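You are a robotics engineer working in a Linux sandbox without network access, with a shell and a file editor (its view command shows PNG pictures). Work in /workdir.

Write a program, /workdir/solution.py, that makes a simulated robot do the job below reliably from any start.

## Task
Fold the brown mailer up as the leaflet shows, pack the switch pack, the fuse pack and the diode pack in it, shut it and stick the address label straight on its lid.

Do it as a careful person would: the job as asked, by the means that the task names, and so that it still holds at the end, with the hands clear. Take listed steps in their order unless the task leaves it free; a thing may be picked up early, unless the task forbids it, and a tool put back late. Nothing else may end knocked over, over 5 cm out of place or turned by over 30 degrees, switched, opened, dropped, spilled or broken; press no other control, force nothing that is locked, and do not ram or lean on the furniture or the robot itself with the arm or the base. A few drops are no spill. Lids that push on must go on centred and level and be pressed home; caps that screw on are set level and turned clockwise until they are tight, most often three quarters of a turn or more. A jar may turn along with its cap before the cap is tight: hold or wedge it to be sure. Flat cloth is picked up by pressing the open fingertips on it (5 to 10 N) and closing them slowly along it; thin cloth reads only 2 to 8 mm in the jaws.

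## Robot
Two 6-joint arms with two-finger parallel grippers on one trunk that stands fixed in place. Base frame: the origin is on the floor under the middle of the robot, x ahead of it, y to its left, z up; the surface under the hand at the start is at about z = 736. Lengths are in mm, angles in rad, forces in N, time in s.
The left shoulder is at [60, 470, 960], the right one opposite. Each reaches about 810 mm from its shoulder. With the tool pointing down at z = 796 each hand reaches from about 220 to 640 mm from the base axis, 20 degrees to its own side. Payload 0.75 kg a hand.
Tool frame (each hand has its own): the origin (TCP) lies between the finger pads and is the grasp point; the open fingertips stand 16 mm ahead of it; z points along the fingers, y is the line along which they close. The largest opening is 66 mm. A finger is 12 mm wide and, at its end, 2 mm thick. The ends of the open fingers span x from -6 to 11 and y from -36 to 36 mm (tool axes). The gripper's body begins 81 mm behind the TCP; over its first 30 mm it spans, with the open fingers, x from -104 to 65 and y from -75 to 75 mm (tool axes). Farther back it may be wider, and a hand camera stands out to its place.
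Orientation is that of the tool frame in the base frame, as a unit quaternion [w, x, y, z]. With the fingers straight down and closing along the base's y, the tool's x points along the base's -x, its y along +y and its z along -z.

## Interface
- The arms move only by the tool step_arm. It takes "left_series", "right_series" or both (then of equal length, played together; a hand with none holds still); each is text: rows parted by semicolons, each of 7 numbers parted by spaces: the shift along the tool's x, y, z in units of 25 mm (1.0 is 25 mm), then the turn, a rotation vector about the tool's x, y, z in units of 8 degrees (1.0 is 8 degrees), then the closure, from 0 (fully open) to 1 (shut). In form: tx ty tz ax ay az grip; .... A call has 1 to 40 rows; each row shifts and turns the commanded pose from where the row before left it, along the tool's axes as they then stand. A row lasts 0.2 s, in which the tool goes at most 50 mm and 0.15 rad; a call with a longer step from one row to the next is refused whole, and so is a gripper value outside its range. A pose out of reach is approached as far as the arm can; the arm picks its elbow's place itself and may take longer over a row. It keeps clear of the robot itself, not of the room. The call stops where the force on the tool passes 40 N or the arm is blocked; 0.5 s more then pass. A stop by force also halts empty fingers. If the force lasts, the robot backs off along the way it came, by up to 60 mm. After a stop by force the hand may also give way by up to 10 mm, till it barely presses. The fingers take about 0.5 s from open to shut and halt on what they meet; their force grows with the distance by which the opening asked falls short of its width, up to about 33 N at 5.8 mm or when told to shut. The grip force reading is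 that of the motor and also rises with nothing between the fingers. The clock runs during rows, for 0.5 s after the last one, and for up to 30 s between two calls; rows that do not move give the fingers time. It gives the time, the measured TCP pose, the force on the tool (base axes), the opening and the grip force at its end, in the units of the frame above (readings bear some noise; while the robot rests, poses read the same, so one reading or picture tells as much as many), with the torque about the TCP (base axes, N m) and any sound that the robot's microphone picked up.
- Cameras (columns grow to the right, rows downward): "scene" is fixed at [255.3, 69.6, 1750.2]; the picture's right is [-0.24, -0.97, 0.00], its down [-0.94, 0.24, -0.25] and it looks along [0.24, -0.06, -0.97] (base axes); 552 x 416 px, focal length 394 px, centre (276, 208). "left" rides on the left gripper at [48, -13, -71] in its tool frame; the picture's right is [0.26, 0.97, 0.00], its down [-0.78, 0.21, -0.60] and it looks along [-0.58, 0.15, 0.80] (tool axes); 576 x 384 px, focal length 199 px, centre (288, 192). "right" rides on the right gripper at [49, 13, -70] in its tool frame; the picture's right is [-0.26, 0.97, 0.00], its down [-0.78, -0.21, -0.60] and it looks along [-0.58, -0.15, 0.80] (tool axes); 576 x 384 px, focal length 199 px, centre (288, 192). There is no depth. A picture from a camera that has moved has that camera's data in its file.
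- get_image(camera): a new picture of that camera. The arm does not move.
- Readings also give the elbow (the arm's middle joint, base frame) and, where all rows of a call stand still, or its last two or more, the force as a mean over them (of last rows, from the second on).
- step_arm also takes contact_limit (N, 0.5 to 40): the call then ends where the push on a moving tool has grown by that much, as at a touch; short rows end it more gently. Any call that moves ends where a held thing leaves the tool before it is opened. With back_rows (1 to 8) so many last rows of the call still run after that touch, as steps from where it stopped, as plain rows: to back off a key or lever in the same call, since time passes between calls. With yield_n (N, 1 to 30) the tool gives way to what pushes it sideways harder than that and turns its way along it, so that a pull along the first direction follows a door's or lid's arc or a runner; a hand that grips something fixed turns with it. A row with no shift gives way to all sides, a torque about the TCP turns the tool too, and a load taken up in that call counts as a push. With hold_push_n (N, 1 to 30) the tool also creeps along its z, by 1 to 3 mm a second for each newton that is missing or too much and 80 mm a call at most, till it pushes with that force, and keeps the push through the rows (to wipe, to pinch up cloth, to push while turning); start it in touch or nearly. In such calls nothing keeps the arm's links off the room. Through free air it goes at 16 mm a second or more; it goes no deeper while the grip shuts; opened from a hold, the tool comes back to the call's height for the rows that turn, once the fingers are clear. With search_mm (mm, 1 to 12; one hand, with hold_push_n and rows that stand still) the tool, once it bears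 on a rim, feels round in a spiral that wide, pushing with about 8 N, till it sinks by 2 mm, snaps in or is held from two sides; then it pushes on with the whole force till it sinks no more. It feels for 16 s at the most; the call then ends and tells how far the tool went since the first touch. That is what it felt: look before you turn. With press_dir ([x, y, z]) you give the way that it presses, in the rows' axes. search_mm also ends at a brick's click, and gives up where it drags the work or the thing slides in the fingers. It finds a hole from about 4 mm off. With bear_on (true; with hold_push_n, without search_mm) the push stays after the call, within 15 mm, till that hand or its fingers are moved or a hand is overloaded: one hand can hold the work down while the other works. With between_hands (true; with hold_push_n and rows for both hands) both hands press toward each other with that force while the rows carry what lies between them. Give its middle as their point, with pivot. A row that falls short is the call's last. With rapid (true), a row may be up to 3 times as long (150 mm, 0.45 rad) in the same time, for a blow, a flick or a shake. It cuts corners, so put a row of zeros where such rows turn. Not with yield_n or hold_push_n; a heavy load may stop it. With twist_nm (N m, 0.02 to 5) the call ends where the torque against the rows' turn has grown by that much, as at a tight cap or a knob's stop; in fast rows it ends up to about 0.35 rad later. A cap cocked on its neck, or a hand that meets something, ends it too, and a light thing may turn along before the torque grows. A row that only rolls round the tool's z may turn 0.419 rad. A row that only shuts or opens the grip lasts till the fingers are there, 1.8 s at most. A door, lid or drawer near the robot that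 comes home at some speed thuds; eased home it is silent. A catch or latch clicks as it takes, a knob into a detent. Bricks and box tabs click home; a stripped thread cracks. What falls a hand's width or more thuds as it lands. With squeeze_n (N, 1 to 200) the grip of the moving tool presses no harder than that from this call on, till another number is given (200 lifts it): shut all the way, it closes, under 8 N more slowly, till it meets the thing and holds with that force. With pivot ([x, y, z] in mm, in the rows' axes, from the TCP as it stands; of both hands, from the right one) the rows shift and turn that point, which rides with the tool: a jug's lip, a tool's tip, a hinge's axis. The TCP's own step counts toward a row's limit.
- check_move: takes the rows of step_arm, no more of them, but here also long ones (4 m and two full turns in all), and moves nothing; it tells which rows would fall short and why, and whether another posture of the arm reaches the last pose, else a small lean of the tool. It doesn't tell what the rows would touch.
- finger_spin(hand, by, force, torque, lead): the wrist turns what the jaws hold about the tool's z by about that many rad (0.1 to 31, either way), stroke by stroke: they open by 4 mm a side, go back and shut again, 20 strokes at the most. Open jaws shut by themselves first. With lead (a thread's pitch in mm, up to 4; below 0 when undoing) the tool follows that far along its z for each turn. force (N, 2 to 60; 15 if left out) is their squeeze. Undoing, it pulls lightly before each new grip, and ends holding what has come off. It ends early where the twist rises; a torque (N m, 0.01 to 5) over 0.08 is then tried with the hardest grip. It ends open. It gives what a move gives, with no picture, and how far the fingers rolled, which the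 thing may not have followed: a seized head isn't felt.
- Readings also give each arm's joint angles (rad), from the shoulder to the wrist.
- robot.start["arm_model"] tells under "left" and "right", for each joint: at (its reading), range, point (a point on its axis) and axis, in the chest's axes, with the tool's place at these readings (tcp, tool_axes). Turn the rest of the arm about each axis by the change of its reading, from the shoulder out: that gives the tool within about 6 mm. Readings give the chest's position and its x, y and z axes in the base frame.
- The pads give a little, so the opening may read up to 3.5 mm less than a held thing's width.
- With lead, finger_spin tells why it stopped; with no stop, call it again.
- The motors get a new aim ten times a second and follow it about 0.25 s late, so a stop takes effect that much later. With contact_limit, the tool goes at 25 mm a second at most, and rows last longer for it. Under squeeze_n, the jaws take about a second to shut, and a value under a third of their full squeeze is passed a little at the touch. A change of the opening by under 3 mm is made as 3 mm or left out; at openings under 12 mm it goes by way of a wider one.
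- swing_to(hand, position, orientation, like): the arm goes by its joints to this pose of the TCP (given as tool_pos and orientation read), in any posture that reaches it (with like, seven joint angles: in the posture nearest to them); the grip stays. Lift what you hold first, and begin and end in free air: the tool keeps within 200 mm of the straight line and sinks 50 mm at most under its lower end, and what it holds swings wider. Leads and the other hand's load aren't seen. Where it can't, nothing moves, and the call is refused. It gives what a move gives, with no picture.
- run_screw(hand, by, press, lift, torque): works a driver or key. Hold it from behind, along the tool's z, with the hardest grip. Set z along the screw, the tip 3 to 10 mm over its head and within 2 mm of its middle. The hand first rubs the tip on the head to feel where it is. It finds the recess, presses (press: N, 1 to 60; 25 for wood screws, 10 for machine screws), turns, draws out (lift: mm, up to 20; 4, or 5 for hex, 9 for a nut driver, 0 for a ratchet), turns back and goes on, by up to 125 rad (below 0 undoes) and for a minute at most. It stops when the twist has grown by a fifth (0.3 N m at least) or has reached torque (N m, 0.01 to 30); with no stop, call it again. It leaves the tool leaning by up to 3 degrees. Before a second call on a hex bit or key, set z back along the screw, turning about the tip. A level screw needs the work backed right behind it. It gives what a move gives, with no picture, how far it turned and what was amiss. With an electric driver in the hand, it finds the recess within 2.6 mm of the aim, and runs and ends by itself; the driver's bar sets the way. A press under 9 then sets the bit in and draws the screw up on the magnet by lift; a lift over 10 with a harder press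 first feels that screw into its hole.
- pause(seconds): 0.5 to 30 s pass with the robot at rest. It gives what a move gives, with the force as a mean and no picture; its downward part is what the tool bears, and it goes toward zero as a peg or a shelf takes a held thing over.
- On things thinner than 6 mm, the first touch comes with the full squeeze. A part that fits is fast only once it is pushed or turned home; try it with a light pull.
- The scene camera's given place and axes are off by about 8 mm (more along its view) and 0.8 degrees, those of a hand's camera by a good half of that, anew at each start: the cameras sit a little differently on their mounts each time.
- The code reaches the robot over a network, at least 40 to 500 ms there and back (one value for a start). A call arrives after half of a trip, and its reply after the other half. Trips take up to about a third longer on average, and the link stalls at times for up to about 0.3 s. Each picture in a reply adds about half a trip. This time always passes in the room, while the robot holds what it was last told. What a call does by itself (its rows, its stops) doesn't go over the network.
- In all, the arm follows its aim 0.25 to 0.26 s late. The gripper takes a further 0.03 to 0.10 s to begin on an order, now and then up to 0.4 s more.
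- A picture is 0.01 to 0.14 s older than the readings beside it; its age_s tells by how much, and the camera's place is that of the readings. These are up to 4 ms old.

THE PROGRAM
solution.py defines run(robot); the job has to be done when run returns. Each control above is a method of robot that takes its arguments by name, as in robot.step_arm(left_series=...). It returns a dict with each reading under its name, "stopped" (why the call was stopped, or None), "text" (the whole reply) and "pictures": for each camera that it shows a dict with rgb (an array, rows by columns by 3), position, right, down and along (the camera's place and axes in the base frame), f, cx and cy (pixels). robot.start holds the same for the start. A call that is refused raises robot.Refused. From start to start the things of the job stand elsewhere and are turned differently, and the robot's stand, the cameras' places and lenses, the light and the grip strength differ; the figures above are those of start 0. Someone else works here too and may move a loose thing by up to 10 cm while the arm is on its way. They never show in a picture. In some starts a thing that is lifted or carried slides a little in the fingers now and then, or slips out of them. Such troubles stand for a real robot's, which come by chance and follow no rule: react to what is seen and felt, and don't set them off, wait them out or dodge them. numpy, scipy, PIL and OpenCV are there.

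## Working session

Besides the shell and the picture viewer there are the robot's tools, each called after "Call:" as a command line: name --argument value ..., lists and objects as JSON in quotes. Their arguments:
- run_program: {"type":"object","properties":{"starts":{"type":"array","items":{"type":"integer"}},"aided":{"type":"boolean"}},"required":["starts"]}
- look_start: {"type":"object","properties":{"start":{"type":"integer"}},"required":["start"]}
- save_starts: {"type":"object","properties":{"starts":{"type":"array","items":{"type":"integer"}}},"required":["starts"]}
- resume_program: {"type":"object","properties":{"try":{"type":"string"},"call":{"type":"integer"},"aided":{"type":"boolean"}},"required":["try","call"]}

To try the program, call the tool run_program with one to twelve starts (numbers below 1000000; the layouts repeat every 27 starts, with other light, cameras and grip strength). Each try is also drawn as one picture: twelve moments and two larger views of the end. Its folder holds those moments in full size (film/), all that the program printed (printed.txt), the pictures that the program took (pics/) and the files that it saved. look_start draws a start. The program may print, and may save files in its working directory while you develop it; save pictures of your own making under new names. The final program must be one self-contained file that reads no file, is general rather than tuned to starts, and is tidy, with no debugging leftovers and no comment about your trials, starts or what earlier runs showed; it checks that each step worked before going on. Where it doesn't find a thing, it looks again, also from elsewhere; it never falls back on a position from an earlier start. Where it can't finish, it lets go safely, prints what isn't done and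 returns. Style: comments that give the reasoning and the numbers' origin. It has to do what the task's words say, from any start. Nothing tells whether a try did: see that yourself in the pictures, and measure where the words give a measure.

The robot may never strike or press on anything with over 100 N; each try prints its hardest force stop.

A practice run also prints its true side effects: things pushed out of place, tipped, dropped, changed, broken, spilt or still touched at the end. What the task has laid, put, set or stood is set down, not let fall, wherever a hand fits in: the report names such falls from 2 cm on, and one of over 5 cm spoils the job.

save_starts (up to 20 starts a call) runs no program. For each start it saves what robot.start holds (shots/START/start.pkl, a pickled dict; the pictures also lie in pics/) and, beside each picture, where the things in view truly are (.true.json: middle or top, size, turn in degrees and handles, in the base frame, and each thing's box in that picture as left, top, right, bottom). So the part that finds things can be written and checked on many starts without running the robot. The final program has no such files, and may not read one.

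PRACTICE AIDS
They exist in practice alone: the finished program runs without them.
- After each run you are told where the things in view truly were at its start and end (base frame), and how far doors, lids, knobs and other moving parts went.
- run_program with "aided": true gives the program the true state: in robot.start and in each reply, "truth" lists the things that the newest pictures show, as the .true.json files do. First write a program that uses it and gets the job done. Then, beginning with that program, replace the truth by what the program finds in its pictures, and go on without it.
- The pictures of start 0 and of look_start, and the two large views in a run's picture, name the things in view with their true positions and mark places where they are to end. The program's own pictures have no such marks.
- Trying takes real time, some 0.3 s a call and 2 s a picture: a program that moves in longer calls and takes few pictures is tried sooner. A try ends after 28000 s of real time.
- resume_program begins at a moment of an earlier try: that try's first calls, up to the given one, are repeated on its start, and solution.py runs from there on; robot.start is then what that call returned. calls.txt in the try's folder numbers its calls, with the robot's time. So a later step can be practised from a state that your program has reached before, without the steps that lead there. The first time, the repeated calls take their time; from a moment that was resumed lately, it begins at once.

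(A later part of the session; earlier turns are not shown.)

```bash
cd /workdir; cat src/00_head.py src/10_geometry.py src/20_mailer.py src/30_kinematics.py
```

```text
"""Fold the brown mailer, pack it, shut it and label it.

Lengths are in mm and forces in N.  Joint angles are in rad, all other angles
in degrees.  A pose is a 4 x 4 matrix; most helpers also take stacks of them.
"""
import itertools
from collections import namedtuple

import cv2
import numpy as np
from scipy import ndimage, optimize, sparse
from scipy.spatial.transform import Rotation


class Setback(Exception):
    """A step went wrong in such a way that a new look and a new try may help."""


class GiveUp(Exception):
    """The job cannot be finished."""
# ---------------------------------------------------------------------------
# Geometry
# ---------------------------------------------------------------------------

X, Y, Z = np.eye(3)
LEVEL = np.array([1.0, 1.0, 0.0])


def norm(v):
    return np.linalg.norm(v, axis=-1)


def unit(v):
    v = np.asarray(v, float)
    return v / np.maximum(norm(v), 1e-12)[..., None]


def dot(a, b):
    return (np.asarray(a) * b).sum(-1)


def sind(angle):
    return np.sin(np.radians(angle))


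def cosd(angle):
    return np.cos(np.radians(angle))


def wrap(angle, period=360.0):
    return (angle + period / 2) % period - period / 2


def pose_of(axes=np.eye(3), origin=np.zeros(3)):
    axes, origin = np.asarray(axes, float), np.asarray(origin, float)
    pose = np.zeros(np.broadcast_shapes(axes.shape[:-2], origin.shape[:-1]) + (4, 4))
    pose[..., :3, :3], pose[..., :3, 3], pose[..., 3, 3] = axes, origin, 1
    return pose


def shift(offset):
    return pose_of(origin=offset)


def rotate(pose, vector):
    return np.einsum('...ij,...j->...i', pose[..., :3, :3], np.asarray(vector, float))


def apply(pose, point):
    return rotate(pose, point) + pose[..., :3, 3]


def inverse(pose):
    back = pose_of(np.swapaxes(pose[..., :3, :3], -1, -2))
    back[..., :3, 3] = -rotate(back, pose[..., :3, 3])
    return back


def turn(axis, angle, through=np.zeros(3)):
    """Rotation about a line."""
    k = np.cross(np.eye(3), axis)
    angle = np.asarray(angle, float)[..., None, None]
    pose = pose_of(np.eye(3) + sind(angle) * k + (1 - cosd(angle)) * (k @ k))
    pose[..., :3, 3] = through - rotate(pose, through)
    return pose


def nudge(twist):
    """The small motion given by a rotation vector (rad) and a shift."""
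    return pose_of(Rotation.from_rotvec(twist[..., :3]).as_matrix(), twist[..., 3:])


def twist_of(pose):
    return np.concatenate([Rotation.from_matrix(pose[..., :3, :3]).as_rotvec(), pose[..., :3, 3]], -1)


def lying(x, y, z, yaw):
    """The pose of a thing that lies level."""
    return shift(np.stack(np.broadcast_arrays(x, y, z), -1)) @ turn(Z, yaw)


def heading(vector):
    return np.degrees(np.arctan2(vector[..., 1], vector[..., 0]))


def yaw_of(pose):
    return heading(pose[..., :3, 0])


def between(a, b, share, point=np.zeros(3)):
    """Poses from a to b in which the given point of the body goes straight."""
    share = np.asarray(share, float)[:, None]
    axes = a @ nudge(share * twist_of(inverse(a) @ b))
    return placed(axes, point, (1 - share) * apply(a, point) + share * apply(b, point))


def placed(orientation, point, target):
    """The pose with this orientation that has the body's point at the target."""
    return pose_of(orientation[..., :3, :3], target - rotate(orientation, point))
# ---------------------------------------------------------------------------
# The mailer
# ---------------------------------------------------------------------------
# Its frame lies on the table under the middle of the bottom, with x along the
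# long side and y toward the lid.  The outlines are the die-cut shape of the
# flat blank in that frame.  Hinges lie halfway up the card, and their angles
# count from flat (0) toward the finished box (90).

CARD = 3.0
MID = CARD / 2

Panel = namedtuple('Panel', 'parent hinge outward outline')


def mirrored(half):
    return half + [(-x, y) for x, y in half[::-1] if x]


def die_cut():
    panels = {}

    def add(name, parent, hinge, outward, outline, flip=(1, 1)):
        outline = np.array(outline, float) * flip
        if cv2.contourArea(outline.astype(np.float32), True) < 0:
            outline = outline[::-1]
        panels[name] = Panel(parent, np.r_[np.multiply(hinge, flip), MID],
                             np.r_[np.multiply(outward, flip), 0.0], outline)

    add('bottom', None, (0, 0), (0, 1), mirrored([(83.2, -51.5), (83.2, 51.5)]))
    add('front wall', 'bottom', (0, -51.5), (0, -1),
        mirrored([(0, -103.3), (7.5, -106.2), (11.3, -114.3), (80, -114.3), (80, -51.5)]))
    add('back wall', 'bottom', (0, 51.5), (0, 1), mirrored([(80, 51.5), (80, 114.5)]))
    add('lid', 'back wall', (0, 114.5), (0, 1), mirrored([(72.3, 114.5), (72.3, 213.8)]))
    add('tuck', 'lid', (0, 213.8), (0, 1),
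        mirrored([(67.5, 213.8), (67.5, 251), (64.9, 261), (57.5, 268.3), (47.5, 271)]))
    for side, sx in (('right', 1), ('left', -1)):
        for end, sy in (('back', 1), ('front', -1)):
            add(f'{side} {end} ear', f'{end} wall', (80, 83), (1, 0),
                [(80, 54.8), (124.5, 54.8), (127.5, 58), (127.5, 96.5), (102.5, 111.2), (80, 112.5)], (sx, sy))
        add(f'{side} outer wall', 'bottom', (83.2, 0), (1, 0),
            [(83.2, -53), (146.4, -53), (146.4, 53), (83.2, 53)], (sx, 1))
        add(f'{side} wall top', f'{side} outer wall', (146.4, 0), (1, 0),
            [(146.4, -49.5), (153, -49.5), (153, 49.5), (146.4, 49.5)], (sx, 1))
        add(f'{side} inner wall', f'{side} wall top', (153, 0), (1, 0),
            [(153, -49), (215, -46), (215, 46), (153, 49)], (sx, 1))
        add(f'{side} wing', 'lid', (72.3, 163), (1, 0),
            [(72.3, 116.9), (88, 121.3), (98, 127), (112.3, 140.6), (125.9, 159.4), (125.9, 188.9),
             (72.3, 208.3)], (sx, 1))
    return panels


PANELS = die_cut()
NAMES = list(PANELS)


def hinge_axis(name):
    return np.cross(PANELS[name].outward, Z)


def carried_by(name):
    """The panel and all that hang on it."""
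    return [name] + [n for child in NAMES if PANELS[child].parent == name for n in carried_by(child)]


def edge_samples(spacing=4.0):
    """Points along every panel's outline: their panel, place and outward normal."""
    rows = []
    for index, panel in enumerate(PANELS.values()):
        for a, b in zip(panel.outline, np.roll(panel.outline, -1, 0)):
            count = int(norm(b - a) / spacing)
            along = unit(b - a)
            rows += [[index, *(a + (b - a) * (k + 1) / (count + 1)), MID, along[1], -along[0], 0]
                     for k in range(count)]
    rows = np.array(rows)
    return rows[:, 0].astype(int), rows[:, 1:4], rows[:, 4:]


def panel_chart(scale=2, reach=280):
    """A function that tells which panel a point of the flat blank is on (-1: none)."""
    chart = np.zeros((2 * reach * scale,) * 2, np.uint8)
    for index, panel in enumerate(PANELS.values()):
        cv2.fillPoly(chart, [np.rint((panel.outline + reach) * scale).astype(np.int32)], index + 1)

    def lookup(points):
        cell = np.clip(np.rint((points[..., :2] + reach) * scale), 0, len(chart) - 1).astype(int)
        return chart[cell[..., 1], cell[..., 0]].astype(int) - 1
    return lookup


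EDGE_PANEL, EDGE_POINT, EDGE_NORMAL = edge_samples()
panel_at = panel_chart()
PANEL_BOX = np.array([[np.r_[p.outline.min(0), 0], np.r_[p.outline.max(0), CARD]] for p in PANELS.values()])


class Mailer:
    """Where the mailer lies and how far each of its hinges is bent."""

    def __init__(self, pose=np.eye(4), angles=None):
        self.pose = pose
        self.angles = {**dict.fromkeys(NAMES, 0.0), **(angles or {})}
        self.frame = {None: pose}
        for name, panel in PANELS.items():
            self.frame[name] = self.frame[panel.parent] @ turn(hinge_axis(name), self.angles[name], panel.hinge)
        self.frames = np.array([self.frame[name] for name in NAMES])

    def at(self, pose):
        return Mailer(pose, self.angles)

    def bent(self, angles):
        return Mailer(self.pose, {**self.angles, **angles})

    def corners(self, name):
        outline = PANELS[name].outline
        return apply(self.frame[name], np.c_[outline, np.full(len(outline), MID)])

    def cast(self, eye, points):
        """For rays from the eye through the points: the first panel hit (-1: none)
        and how far behind the point that is."""
        back = inverse(self.frames)
        start = apply(back, eye)[:, None]
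        ray = (points - eye) @ self.frames[:, :3, :3]
        share = (MID - start[..., 2]) / np.where(abs(ray[..., 2]) < 1e-9, 1e-9, ray[..., 2])
        hit = panel_at(start + share[..., None] * ray) == np.arange(len(NAMES))[:, None]
        share = np.where(hit & (share > 0), share, np.inf)
        first = share.min(0)
        return np.where(first < np.inf, share.argmin(0), -1), (first - 1) * norm(points - eye)

    def distance(self, points, names=NAMES):
        """From each point to the nearest of these panels, each taken as its bounding slab."""
        nearest = np.full(points.shape[:-1], np.inf, np.float32)
        points = points.astype(np.float32)
        for name in names:
            low, high = PANEL_BOX[NAMES.index(name)]
            frame = (self.frame[name] @ shift((low + high) / 2)).astype(np.float32)
            beyond = np.maximum(abs((points - frame[:3, 3]) @ frame[:3, :3]) - np.float32((high - low) / 2), 0)
            nearest = np.minimum(nearest, np.einsum('...i,...i', beyond, beyond))
        return np.sqrt(nearest)
# ---------------------------------------------------------------------------
# The arms' kinematics and shape
# ---------------------------------------------------------------------------
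# Six joints: waist, shoulder, elbow, forearm roll, wrist pitch, tool roll.  At
# zero the arm points straight up.  The lengths and the bend of the upper arm
# follow from the joints' places in robot.start["arm_model"].

UPPER_ARM, FOREARM, HAND = 305.85, 300.0, 199.7
UPPER_ARM_BEND = 0.19596
SHOULDER = {'left': np.array([60.0, 470.0, 960.0]), 'right': np.array([60.0, -470.0, 960.0])}
# The joints' ranges less a margin.  The wrist pitch stays well above zero and
# the elbow bent, because the robot's own solver loses its way at both.
JOINT_LOW = np.array([-2.6, -1.2, 0.3, -2.95, 0.3, -2.95])
JOINT_HIGH = np.array([2.6, 1.37, 2.7, 2.95, 2.1, 2.95])

OPEN = 66.0
# A fingertip is a chisel edge at this z of the tool, between these two x.
TIP_Z, TIP_X = 15.5, (-1.0, 8.5)
TIP = np.array([np.mean(TIP_X), 0.0, TIP_Z])


def link_frames(shoulder, q):
    """The frames of the six joints and, last, of the tool."""
    frames = [shift(shoulder)]
    for j, (axis, length) in enumerate(zip((Z, Y, Y, Z, Y, Z), (0, 0, UPPER_ARM, FOREARM, 0, 0))):
        frames.append(frames[-1] @ shift(length * Z) @ turn(axis, np.degrees(q[..., j])))
    return frames[1:] + [frames[-1] @ shift(HAND * Z)]


def forward(shoulder, q):
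    return link_frames(shoulder, q)[-1]


def backward(shoulder, tool):
    """Joints for a tool pose, elbow up and wrist pitch positive.  Out of reach,
    the elbow comes out straight, which is outside its allowed range."""
    wrist = apply(tool, -HAND * Z) - shoulder
    cos_elbow = np.clip((dot(wrist, wrist) - UPPER_ARM ** 2 - FOREARM ** 2) / (2 * UPPER_ARM * FOREARM), -1, 1)
    waist, elbow = np.arctan2(wrist[..., 1], wrist[..., 0]), np.arccos(cos_elbow)
    lift = (np.arctan2(norm(wrist[..., :2]), wrist[..., 2])
            - np.arctan2(FOREARM * np.sin(elbow), UPPER_ARM + FOREARM * cos_elbow))
    forearm = (turn(Z, np.degrees(waist)) @ turn(Y, np.degrees(lift + elbow)))[..., :3, :3]
    m = np.swapaxes(forearm, -1, -2) @ tool[..., :3, :3]
    return np.stack([waist, lift, elbow, np.arctan2(m[..., 1, 2], m[..., 0, 2]),
                     np.arccos(np.clip(m[..., 2, 2], -1, 1)), np.arctan2(m[..., 2, 1], -m[..., 2, 0])], -1)


def joint_margin(q):
    """How far (rad) the nearest joint is from its end.  The wrist bends less toward
    the side of the big camera, which would meet the forearm."""
    camera_side = 2.1 - 0.55 * np.clip(-1.3 * np.cos(q[..., 5]), 0, 1) - q[..., 4]
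    return np.minimum(np.minimum(q - JOINT_LOW, JOINT_HIGH - q).min(-1), camera_side)


def hand_balls(gap):
    """Balls (x, y, z, radius in the tool frame) that fill the hand at this opening."""
    balls = []
    for back in (3, 8, 15, 24, 36, 52, 70):  # each finger is a wedge that widens from its tip
        r = min(1 + 0.21 * back, 14)
        balls += [(x, side * (gap / 2 + 0.95 * r), TIP_Z - back, r) for side in (-1, 1)
                  for x in (TIP_X[0] - 0.4 * back + r, TIP_X[1] + 0.24 * back - r)]
    balls += [(x, y, -90, 15) for x in (-10, 10) for y in (-63, 63)]  # the ends of the fingers' rail
    balls += [(0, y, -95, 24) for y in (-36, 36)]
    balls += [(52, 0, -84, 19), (-80, 0, -112, 32)]  # the two cameras
    balls += [(-4, 0, -112, 38), (0, 0, -158, 36), (0, 0, -HAND, 42)]  # motors and wrist
    return np.array(balls, float)


# The balls from the thick end of the fingers back; they suffice for coarse checks.
BULK = slice(24, None)


def moved_balls(pose, balls):
    centres = balls[:, :3] @ np.swapaxes(pose[..., :3, :3], -1, -2) + pose[..., None, :3, 3]
    return np.concatenate([centres, np.broadcast_to(balls[:, 3:], centres.shape[:-1] + (1,))], -1)


FOREARM_BALLS = np.array([(0, 0, z, 40) for z in (0, 60, 120, 180, 240)], float)


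def balls_apart(a, b):
    """The least gap between two sets of balls."""
    gaps = norm(a[..., :, None, :3] - b[..., None, :, :3]) - a[..., :, None, 3] - b[..., None, :, 3]
    return gaps.min((-1, -2))
```

```bash
cd /workdir; cat src/35_arms.py src/40_vision.py
```

```text
# ---------------------------------------------------------------------------
# Driving the arms
# ---------------------------------------------------------------------------

# The servos are springs (N m per rad): to push, a joint is sent past its place.
STIFFNESS = np.array([170.0, 250.0, 230.0, 70.0, 150.0, 25.0])
# Friction and weight leave a joint this far (rad) short of its command, after
# moving backward (first row) or forward (second row).
USUAL_LAG = np.array([[-2, -22, -6, -2, -3, -2], [2, 12, 6, 2, 3, 2]]) / 1000
LAG_SPREAD = np.array([2, 16, 8, 4, 5, 4]) / 1000
MOTOR_LOW = np.array([-3.0, -1.7, 0.1, -3.04, 0.15, -3.04])
MOTOR_HIGH = np.array([3.0, 1.405, 2.88, 3.04, 2.19, 3.04])
ROW_SECONDS, ROW_SHIFT, ROW_TURN, CALL_ROWS = 0.2, 49.0, 0.147, 40
NO_PUSH = np.zeros(3)

# One step of a path: joints, opening of the fingers, force that the tip exerts.
Row = namedtuple('Row', 'q gap push')


class Arm:
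    """One arm.  Its joint angles are the true ones: the readings plus their calibrated errors."""

    def __init__(self, name, reply):
        self.name, self.shoulder, self.reply = name, SHOULDER[name], reply
        self.nominal_mount = inverse(self.reported()) @ camera_pose(reply['pictures'][name])
        self.set_errors(np.zeros(18))
        self.lag = USUAL_LAG.copy()
        self.gap = min(self.reading('gripper_width'), OPEN)
        self.restart()

    def set_errors(self, errors):
        """Errors of the joints' zeros, of the camera's mount and of the arm's foot, six each."""
        self.zero = errors[:6]
        self.mount = self.nominal_mount @ nudge(errors[6:12])
        self.foot = shift(self.shoulder) @ nudge(errors[12:]) @ shift(-self.shoulder)

    def restart(self):
        """Go on from the measured pose, as the robot does after a stop."""
        self.sent, self.q = self.reported(), self.joints()
        self.sense, self.push = np.zeros(6), NO_PUSH

    def reading(self, key):
        return np.array(self.reply[f'{self.name}_{key}'], float)

    def reported(self):
        axes = Rotation.from_quat(np.roll(self.reading('orientation'), -1))
        return pose_of(axes.as_matrix(), self.reading('tool_pos'))

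    def joints(self):
        return backward(self.shoulder, self.reported()) + self.zero

    def tool(self, q=None):
        """The tool's true pose, at the measured joints unless others are given."""
        return self.foot @ forward(self.shoulder, self.joints() if q is None else q)

    def solve(self, tool):
        return backward(self.shoulder, inverse(self.foot) @ tool)

    def balls(self, q, gap):
        frames = link_frames(self.shoulder, q)
        return np.concatenate([moved_balls(self.foot @ frames[-1], hand_balls(gap)),
                               moved_balls(self.foot @ frames[2], FOREARM_BALLS)], -2)

    def command(self, row):
        """The pose to ask for so that the arm ends up at the row's joints with the row's push."""
        self.sense = np.clip(self.sense + (row.q - self.q) / 0.001, -1, 1)
        self.q, self.gap, self.push = row
        frames = link_frames(self.shoulder, row.q)
        tip = apply(frames[-1], TIP)
        torque = np.array([rotate(frame, axis) @ np.cross(tip - frame[:3, 3], row.push)
                           for frame, axis in zip(frames, (Z, Y, Y, Z, Y, Z))]) / 1000
        lag = self.lag.mean(0) + self.sense * (self.lag[1] - self.lag[0]) / 2
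        return forward(self.shoulder, np.clip(row.q - self.zero + lag + torque / STIFFNESS, MOTOR_LOW, MOTOR_HIGH))

    def learn_lag(self):
        """Friction depends on the posture; at rest in free air it can be read off."""
        lag = backward(self.shoulder, self.sent) - backward(self.shoulder, self.reported())
        for j in np.flatnonzero(abs(self.sense) > 0.9):
            k = int(self.sense[j] > 0)
            self.lag[k, j] = USUAL_LAG[k, j] + np.clip(lag[j] - USUAL_LAG[k, j], -LAG_SPREAD[j], LAG_SPREAD[j])


class Path:
    """Rows for one arm, built up from where it was last sent."""

    def __init__(self, arm):
        self.arm, self.rows = arm, []
        self.last = Row(arm.q, arm.gap, arm.push)

    def through(self, joints, gap=None, push=None):
        """Opening and push change evenly on the way."""
        first = self.last
        gap, push = first.gap if gap is None else gap, first.push if push is None else np.asarray(push)
        for k, q in enumerate(joints, 1):
            share = k / len(joints)
            self.last = Row(q, first.gap + (gap - first.gap) * share, first.push + (push - first.push) * share)
            self.rows.append(self.last)
        return self

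    def line(self, tool, speed=100.0, point=TIP, gap=None, push=None):
        start = self.arm.tool(self.last.q)
        rows = max(norm(apply(tool, point) - apply(start, point)) / (speed * ROW_SECONDS),
                   norm(twist_of(inverse(start) @ tool)[:3]) / 0.1)
        joints = self.arm.solve(between(start, tool, np.linspace(0, 1, int(rows) + 2)[1:], point))
        if joint_margin(joints).min() < -0.06 or abs(np.diff([self.last.q, *joints], axis=0)).max() > 0.6:
            raise Setback(f'the {self.arm.name} arm cannot follow a line')
        return self.through(joints, gap, push)

    def by(self, offset, speed=100.0, **changes):
        return self.line(shift(offset) @ self.arm.tool(self.last.q), speed, **changes)

    def wait(self, seconds=ROW_SECONDS, **changes):
        return self.through([self.last.q] * round(seconds / ROW_SECONDS), **changes)


def joint_line(a, b):
    """Joints from a (left out) to b, in steps of at most 35 mm and 0.13 rad of the tool."""
    tools = forward(np.zeros(3), np.linspace(a, b, 13))
    steps = twist_of(inverse(tools[:-1]) @ tools[1:])
    rows = 12 * max(norm(steps[:, :3]).max() / 0.13, norm(steps[:, 3:]).max() / 35)
    return np.linspace(a, b, int(max(rows, abs(b - a).max() / 0.2)) + 2)[1:]


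class Rig:
    """The robot's two arms and three cameras."""

    def __init__(self, robot):
        self.robot = robot
        self.left, self.right = self.arms = [Arm(name, robot.start) for name in SHOULDER]
        self.scene_pose = camera_pose(robot.start['pictures']['scene'])
        self.table_colours = {}
        self.table_z = 736.0  # from the robot's description; calibration replaces it
        self.heard = ''

    def other(self, arm):
        return self.right if arm is self.left else self.left

    def take(self, reply):
        for arm in self.arms:
            arm.reply = reply
        self.heard += ''.join(line for line in reply['text'].splitlines() if 'sound' in line)

    def move(self, *paths, **options):
        """Play the paths of one or both arms together."""
        paths = [path for path in paths if path.rows]
        if not paths:
            return
        for path in paths:
            joints, gaps, _ = map(np.array, zip(*path.rows))
            tools = path.arm.tool(joints)
            if (apply(tools, TIP)[:, 2] - abs(tools[:, 2, 1]) * gaps / 2).min() < self.table_z - 6:
                raise Setback('a move would have led into the table')
        series = {path.arm.name + '_series': [] for path in paths}
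        # The last row is given twice, so that the arm is at rest when it is read.
        for k in range(max(len(path.rows) for path in paths) + 1):
            goals = [path.arm.command(path.rows[min(k, len(path.rows) - 1)]) for path in paths]
            steps = np.array([twist_of(inverse(path.arm.sent) @ goal) for path, goal in zip(paths, goals)])
            parts = int(max(norm(steps[:, :3]).max() / ROW_TURN, norm(steps[:, 3:]).max() / ROW_SHIFT)) + 1
            for path, goal, rows in zip(paths, goals, series.values()):
                arm = path.arm
                for pose in between(arm.sent, goal, np.linspace(0, 1, parts + 1)[1:]):
                    step = twist_of(inverse(arm.sent) @ pose)
                    numbers = (*step[3:] / 25, *np.degrees(step[:3]) / 8, np.clip(1 - arm.gap / OPEN, 0, 1))
                    rows.append(' '.join(f'{number:.6f}' for number in numbers))
                    arm.sent = pose
        for first in range(0, max(map(len, series.values())), CALL_ROWS):
            reply = self.robot.step_arm(**options, **{key: ';'.join(rows[first:first + CALL_ROWS])
                                                      for key, rows in series.items()})
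            self.take(reply)
            if reply['stopped'] or 'out of reach' in reply['text']:
                self.resynchronise(reply['stopped'])
                raise Setback(f"a move was cut short ({str(reply['stopped'] or 'out of reach')[:60]})")

    def resynchronise(self, stopped):
        """Rows are relative, so the commanded pose has to be known again after a broken-off call."""
        for arm in self.arms:
            arm.restart()
        for arm in [] if stopped else self.arms:
            try:
                self.take(self.robot.swing_to(
                    hand=arm.name, position=arm.sent[:3, 3].tolist(), like=arm.reading('joint angles').tolist(),
                    orientation=np.roll(Rotation.from_matrix(arm.sent[:3, :3]).as_quat(), 1).tolist()))
            except self.robot.Refused:
                pass

    def pause(self, seconds):
        self.take(self.robot.pause(seconds=seconds))

    def settle(self, *arms, within=0.8):
        """In free air: correct what friction has left of the last move."""
        for _ in range(4):
            paths = []
            for arm in arms:
                arm.learn_lag()
                goal, now = arm.q, arm.joints()
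                if norm(apply(arm.tool(now), TIP) - apply(arm.tool(goal), TIP)) > within:
                    # Joints within a count of their encoders are left alone.
                    arm.q = np.where(abs(goal - now) > [0.0012, 0.0012, 0.0015, 0.006, 0.004, 0.01], now, goal)
                    paths.append(Path(arm).through([goal]))
            if not paths:
                return
            self.move(*paths)

    def view(self, arm=None):
        """A new picture from an arm's camera, or from the scene camera."""
        name = arm.name if arm else 'scene'
        picture = self.robot.get_image(camera=name)['pictures'][name]
        if name not in self.table_colours:
            self.table_colours[name] = table_colour(picture)
        return View(picture, arm.tool() @ arm.mount if arm else self.scene_pose, self.table_colours[name])
# ---------------------------------------------------------------------------
# Seeing the mailer
# ---------------------------------------------------------------------------


def camera_pose(picture):
    axes = Rotation.from_matrix(np.c_[picture['right'], picture['down'], picture['along']])
    return pose_of(axes.as_matrix(), picture['position'])


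def table_colour(picture):
    """The table is the coldest large surface in the room; it serves as the grey card."""
    rgb = cv2.GaussianBlur(np.asarray(picture['rgb'], np.float32), (0, 0), 1.5).reshape(-1, 3)
    rgb = rgb[rgb.min(1) > 55]
    warmth = np.log(rgb[:, 0] / rgb[:, 2])
    usual = np.percentile(warmth, 6)
    for _ in range(3):
        like = abs(warmth - usual) < 0.05
        usual = np.median(warmth[like])
    return np.median(rgb[like], 0)


class View:
    """A picture, the pose of its camera and what its colours mean.
    Colours are divided by the table's, which takes out the camera's cast."""

    def __init__(self, picture, pose, table):
        self.pose = pose
        self.focal = picture['f']
        self.centre = np.array([picture['cx'], picture['cy']]) - 0.5
        self.rgb = cv2.GaussianBlur(np.asarray(picture['rgb'], np.float32), (0, 0), 0.6) / table
        self.grey = self.rgb.mean(2)
        red, green, blue = np.moveaxis(np.log(cv2.GaussianBlur(self.rgb, (0, 0), 0.6) + 0.02), 2, 0)
        # Colour ratios hardly change in shadow.  Warmth is 0 for the table, 0.12 for
        # the feeder, 0.22 for the robot, 0.5 for the floor and 0.63 for the card.
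        self.warmth, self.tint = red - blue, green - (red + blue) / 2
        self.card = (abs(self.warmth - 0.7) < 0.2) & (abs(self.tint - 0.03) < 0.08) & (self.grey > 0.2)
        self.table = (abs(self.warmth) < 0.11) & (abs(self.tint) < 0.07) & (self.grey > 0.4)
        # This mix is zero on card however it is lit, and 1 on the table.  Being linear,
        # it has its steepest slope right on a blurred edge, which a ratio would not.
        self.not_card = (self.rgb[..., 2] - 0.52 * self.rgb[..., 0]) / 0.48

    @property
    def eye(self):
        return self.pose[:3, 3]

    def project(self, points):
        local = (points - self.eye) @ self.pose[:3, :3]
        return self.centre + self.focal * local[..., :2] / np.maximum(local[..., 2:], 1e-3)

    def ground(self, pixels, height):
        """Where the rays through these pixels reach that height."""
        pixels = (np.asarray(pixels, float) - self.centre) / self.focal
        ray = rotate(self.pose, np.concatenate([pixels, np.ones_like(pixels[..., :1])], -1))
        return self.eye + ray * (height - self.eye[2]) / np.minimum(ray[..., 2:], -1e-3)

    def sample(self, image, pixels, outside=0.0):
        return ndimage.map_coordinates(np.asarray(image, np.float32), [pixels[..., 1], pixels[..., 0]],
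                                       order=1, cval=outside)


Edges = namedtuple('Edges', 'panel point pixel normal slope behind')


def visible_edges(view, mailer):
    """The panels' edges that the view should show.

    normal points out of the panel in the picture, slope is how the edge moves
    along it (px per mm) when its point moves, behind is the panel that shows
    beyond the edge (-1: none).
    """
    frames = mailer.frames[EDGE_PANEL]
    middle, out, face = apply(frames, EDGE_POINT), rotate(frames, EDGE_NORMAL), frames[:, :3, 2]
    to_eye = unit(view.eye - middle)
    # Where the cut face shows, the outline is made by its far rim.
    point = middle - MID * face * np.sign(dot(face, to_eye) * dot(out, to_eye))[:, None]
    across = unit(np.cross(np.cross(face, out), to_eye))
    across *= np.sign(dot(across, out))[:, None]
    pixel = view.project(point)
    jacobian = np.stack([view.project(point + 0.01 * axis) - pixel for axis in (X, Y, Z)], -1) / 0.01
    tangent = unit(np.einsum('nij,nj->ni', jacobian, np.cross(face, out)))
    normal = tangent[:, ::-1] * [1, -1]
    slope = np.einsum('ni,nij->nj', normal, jacobian)
    sign = np.sign(dot(slope, across))[:, None]
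    margin = MID + 2.5 / np.maximum(abs(dot(slope, across)), 0.05)
    _, covered = mailer.cast(view.eye, middle - out)
    behind, depth = mailer.cast(view.eye, middle + across * margin[:, None])
    keep = ((covered > -2) & (depth > -3 * margin) & (abs(dot(face, to_eye)) > 0.05)
            & (pixel > 3).all(1) & (pixel < 2 * view.centre - 3).all(1) & (dot(to_eye, view.pose[:3, 2]) < -0.3))
    return Edges(*(a[keep] for a in (EDGE_PANEL, point, pixel, normal * sign, slope * sign, behind)))


def outline_offsets(view, mailer, reach):
    """The edges of card against table that are found within reach (px), and how far off they lie."""
    edges = visible_edges(view, mailer)
    edges = Edges(*(a[edges.behind < 0] for a in edges))
    steps = np.arange(-reach - 3, reach + 3.1, 0.5)
    line = edges.pixel[:, None] + edges.normal[:, None] * steps[:, None]
    value, card, table = (view.sample(image, line) for image in (view.not_card, view.card, view.table))
    rise = value[:, 8:-4] - value[:, 4:-8]
    proper = (card[:, :-12] + card[:, 2:-10] > 0.5) & (table[:, 12:] > 0.5)
    best = np.clip((rise * proper).argmax(1), 1, rise.shape[1] - 2)
    before, peak, after = (rise[np.arange(len(best)), best + k] for k in (-1, 0, 1))
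    found = proper[np.arange(len(best)), best] & (peak > 0.12) & (peak >= np.maximum(before, after))
    offset = steps[6:-6][best] + 0.25 * (after - before) / np.maximum(2 * peak - before - after, 1e-6)
    return Edges(*(a[found] for a in edges)), offset[found]


def edge_wrenches(edges, frame):
    """How far (px) each edge moves per unit of a twist given in this frame."""
    point, slope = apply(inverse(frame), edges.point), edges.slope @ frame[:3, :3]
    return np.c_[np.cross(point, slope), slope]


def robust_step(jacobian, offset, scale, stiffness, drift):
    """One least-squares step that heeds outliers little.  The unknowns are held
    to their first values by the stiffness matrix and have drifted from them."""
    step = np.zeros(len(drift))
    for _ in range(4):
        weight = 1 / (1 + ((offset - jacobian @ step) / scale) ** 2)
        information = jacobian.T @ (jacobian * weight[:, None])
        step = np.linalg.solve(information + stiffness, jacobian.T @ (weight * offset) - stiffness @ drift)
    return step, information


def fit_camera(view, mailer, reaches=(14, 10, 6, 4, 2, 2)):
    """Move the view's camera until the mailer's outline fits.  Gives the information
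    matrix of the camera's twist and the number of edge points that fit."""
    stiffness = np.diag(np.repeat([0.05, 30.0], 3) ** -2)
    for reach in reaches:
        edges, offset = outline_offsets(view, mailer, reach)
        step, information = robust_step(-edge_wrenches(edges, view.pose), offset, reach / 5, stiffness, np.zeros(6))
        view.pose = view.pose @ nudge(step)
    return information, (abs(offset) < 0.7).sum()


def best_match(view, evidence, draw, size, near, spread, yaws, cell, method):
    """Slide the templates draw(yaw, ticks), size wide, over a level plan of the evidence,
    within the spread of the point near.  Gives the best score and its pose."""
    half, slack = int(size / 2 / cell), int(spread / cell)
    ticks = cell * np.arange(-half - slack, half + slack + 1)
    pixels = view.project(near + np.stack(np.meshgrid(ticks, ticks, [0.0]), -1)[:, :, 0])
    plan = cv2.remap(evidence.astype(np.float32), np.clip(pixels, -9, 9999).astype(np.float32), None,
                     cv2.INTER_LINEAR)
    found = []
    for yaw in yaws:
        template = draw(yaw, ticks[slack:len(ticks) - slack]).astype(np.float32)
        _, score, _, corner = cv2.minMaxLoc(cv2.matchTemplate(plan, template, method))
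        found.append((score, *ticks[np.add(corner, half)], yaw))
    score, x, y, yaw = max(found)
    return score, lying(near[0] + x, near[1] + y, near[2], yaw)


def search(view, mailer, spread, yaws, cell=5.0):
    """Find the mailer, in its present shape, by its silhouette.  Gives the score (up to 1) and the mailer."""
    near = mailer.pose[:3, 3]

    def draw(yaw, ticks):
        trial = mailer.at(lying(*near, yaw))
        shape = np.zeros((len(ticks),) * 2, np.uint8)
        for name in NAMES:
            corners = (view.ground(view.project(trial.corners(name)), near[2]) - near)[:, :2]
            cv2.fillPoly(shape, [np.rint(np.clip((corners - ticks[0]) / cell, -999, 999)).astype(np.int32)], 1)
        # Card is expected inside the silhouette and table in a band round it.
        template = 2.0 * shape - cv2.dilate(shape, np.ones((9, 9)))
        return template / abs(template).sum()

    score, pose = best_match(view, 1.0 * view.card - view.table, draw, 660, near, spread, yaws, cell, cv2.TM_CCORR)
    return score, mailer.at(pose)


def fit_mailer(views, mailer, reaches=(8, 5, 3, 2)):
    """Refine where the mailer lies from its outline in these views.  Each camera may
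    give a little, by what calibration leaves.  Also gives the number of edge points that fit."""
    sigma = np.r_[0.1, 20, 20, np.tile(np.repeat([0.002, 0.5], 3), len(views))]
    drift = np.zeros(len(sigma))
    for reach in reaches:
        rows, offsets = [], []
        for k, view in enumerate(views):
            edges, offset = outline_offsets(view, mailer, reach)
            row = np.zeros((len(offset), len(sigma)))
            row[:, :3] = edge_wrenches(edges, mailer.pose)[:, 2:5]
            row[:, 3 + 6 * k:9 + 6 * k] = -edge_wrenches(edges, view.pose)
            rows.append(row)
            offsets.append(offset)
        offsets = np.concatenate(offsets)
        step, _ = robust_step(np.concatenate(rows), offsets, reach / 5, np.diag(sigma ** -2), drift)
        drift += step
        mailer = mailer.at(mailer.pose @ nudge(np.r_[0, 0, step[:3], 0]))
        for k, view in enumerate(views):
            view.pose = view.pose @ nudge(step[3 + 6 * k:9 + 6 * k])
    return mailer, (abs(offsets) < 0.7).sum()
```

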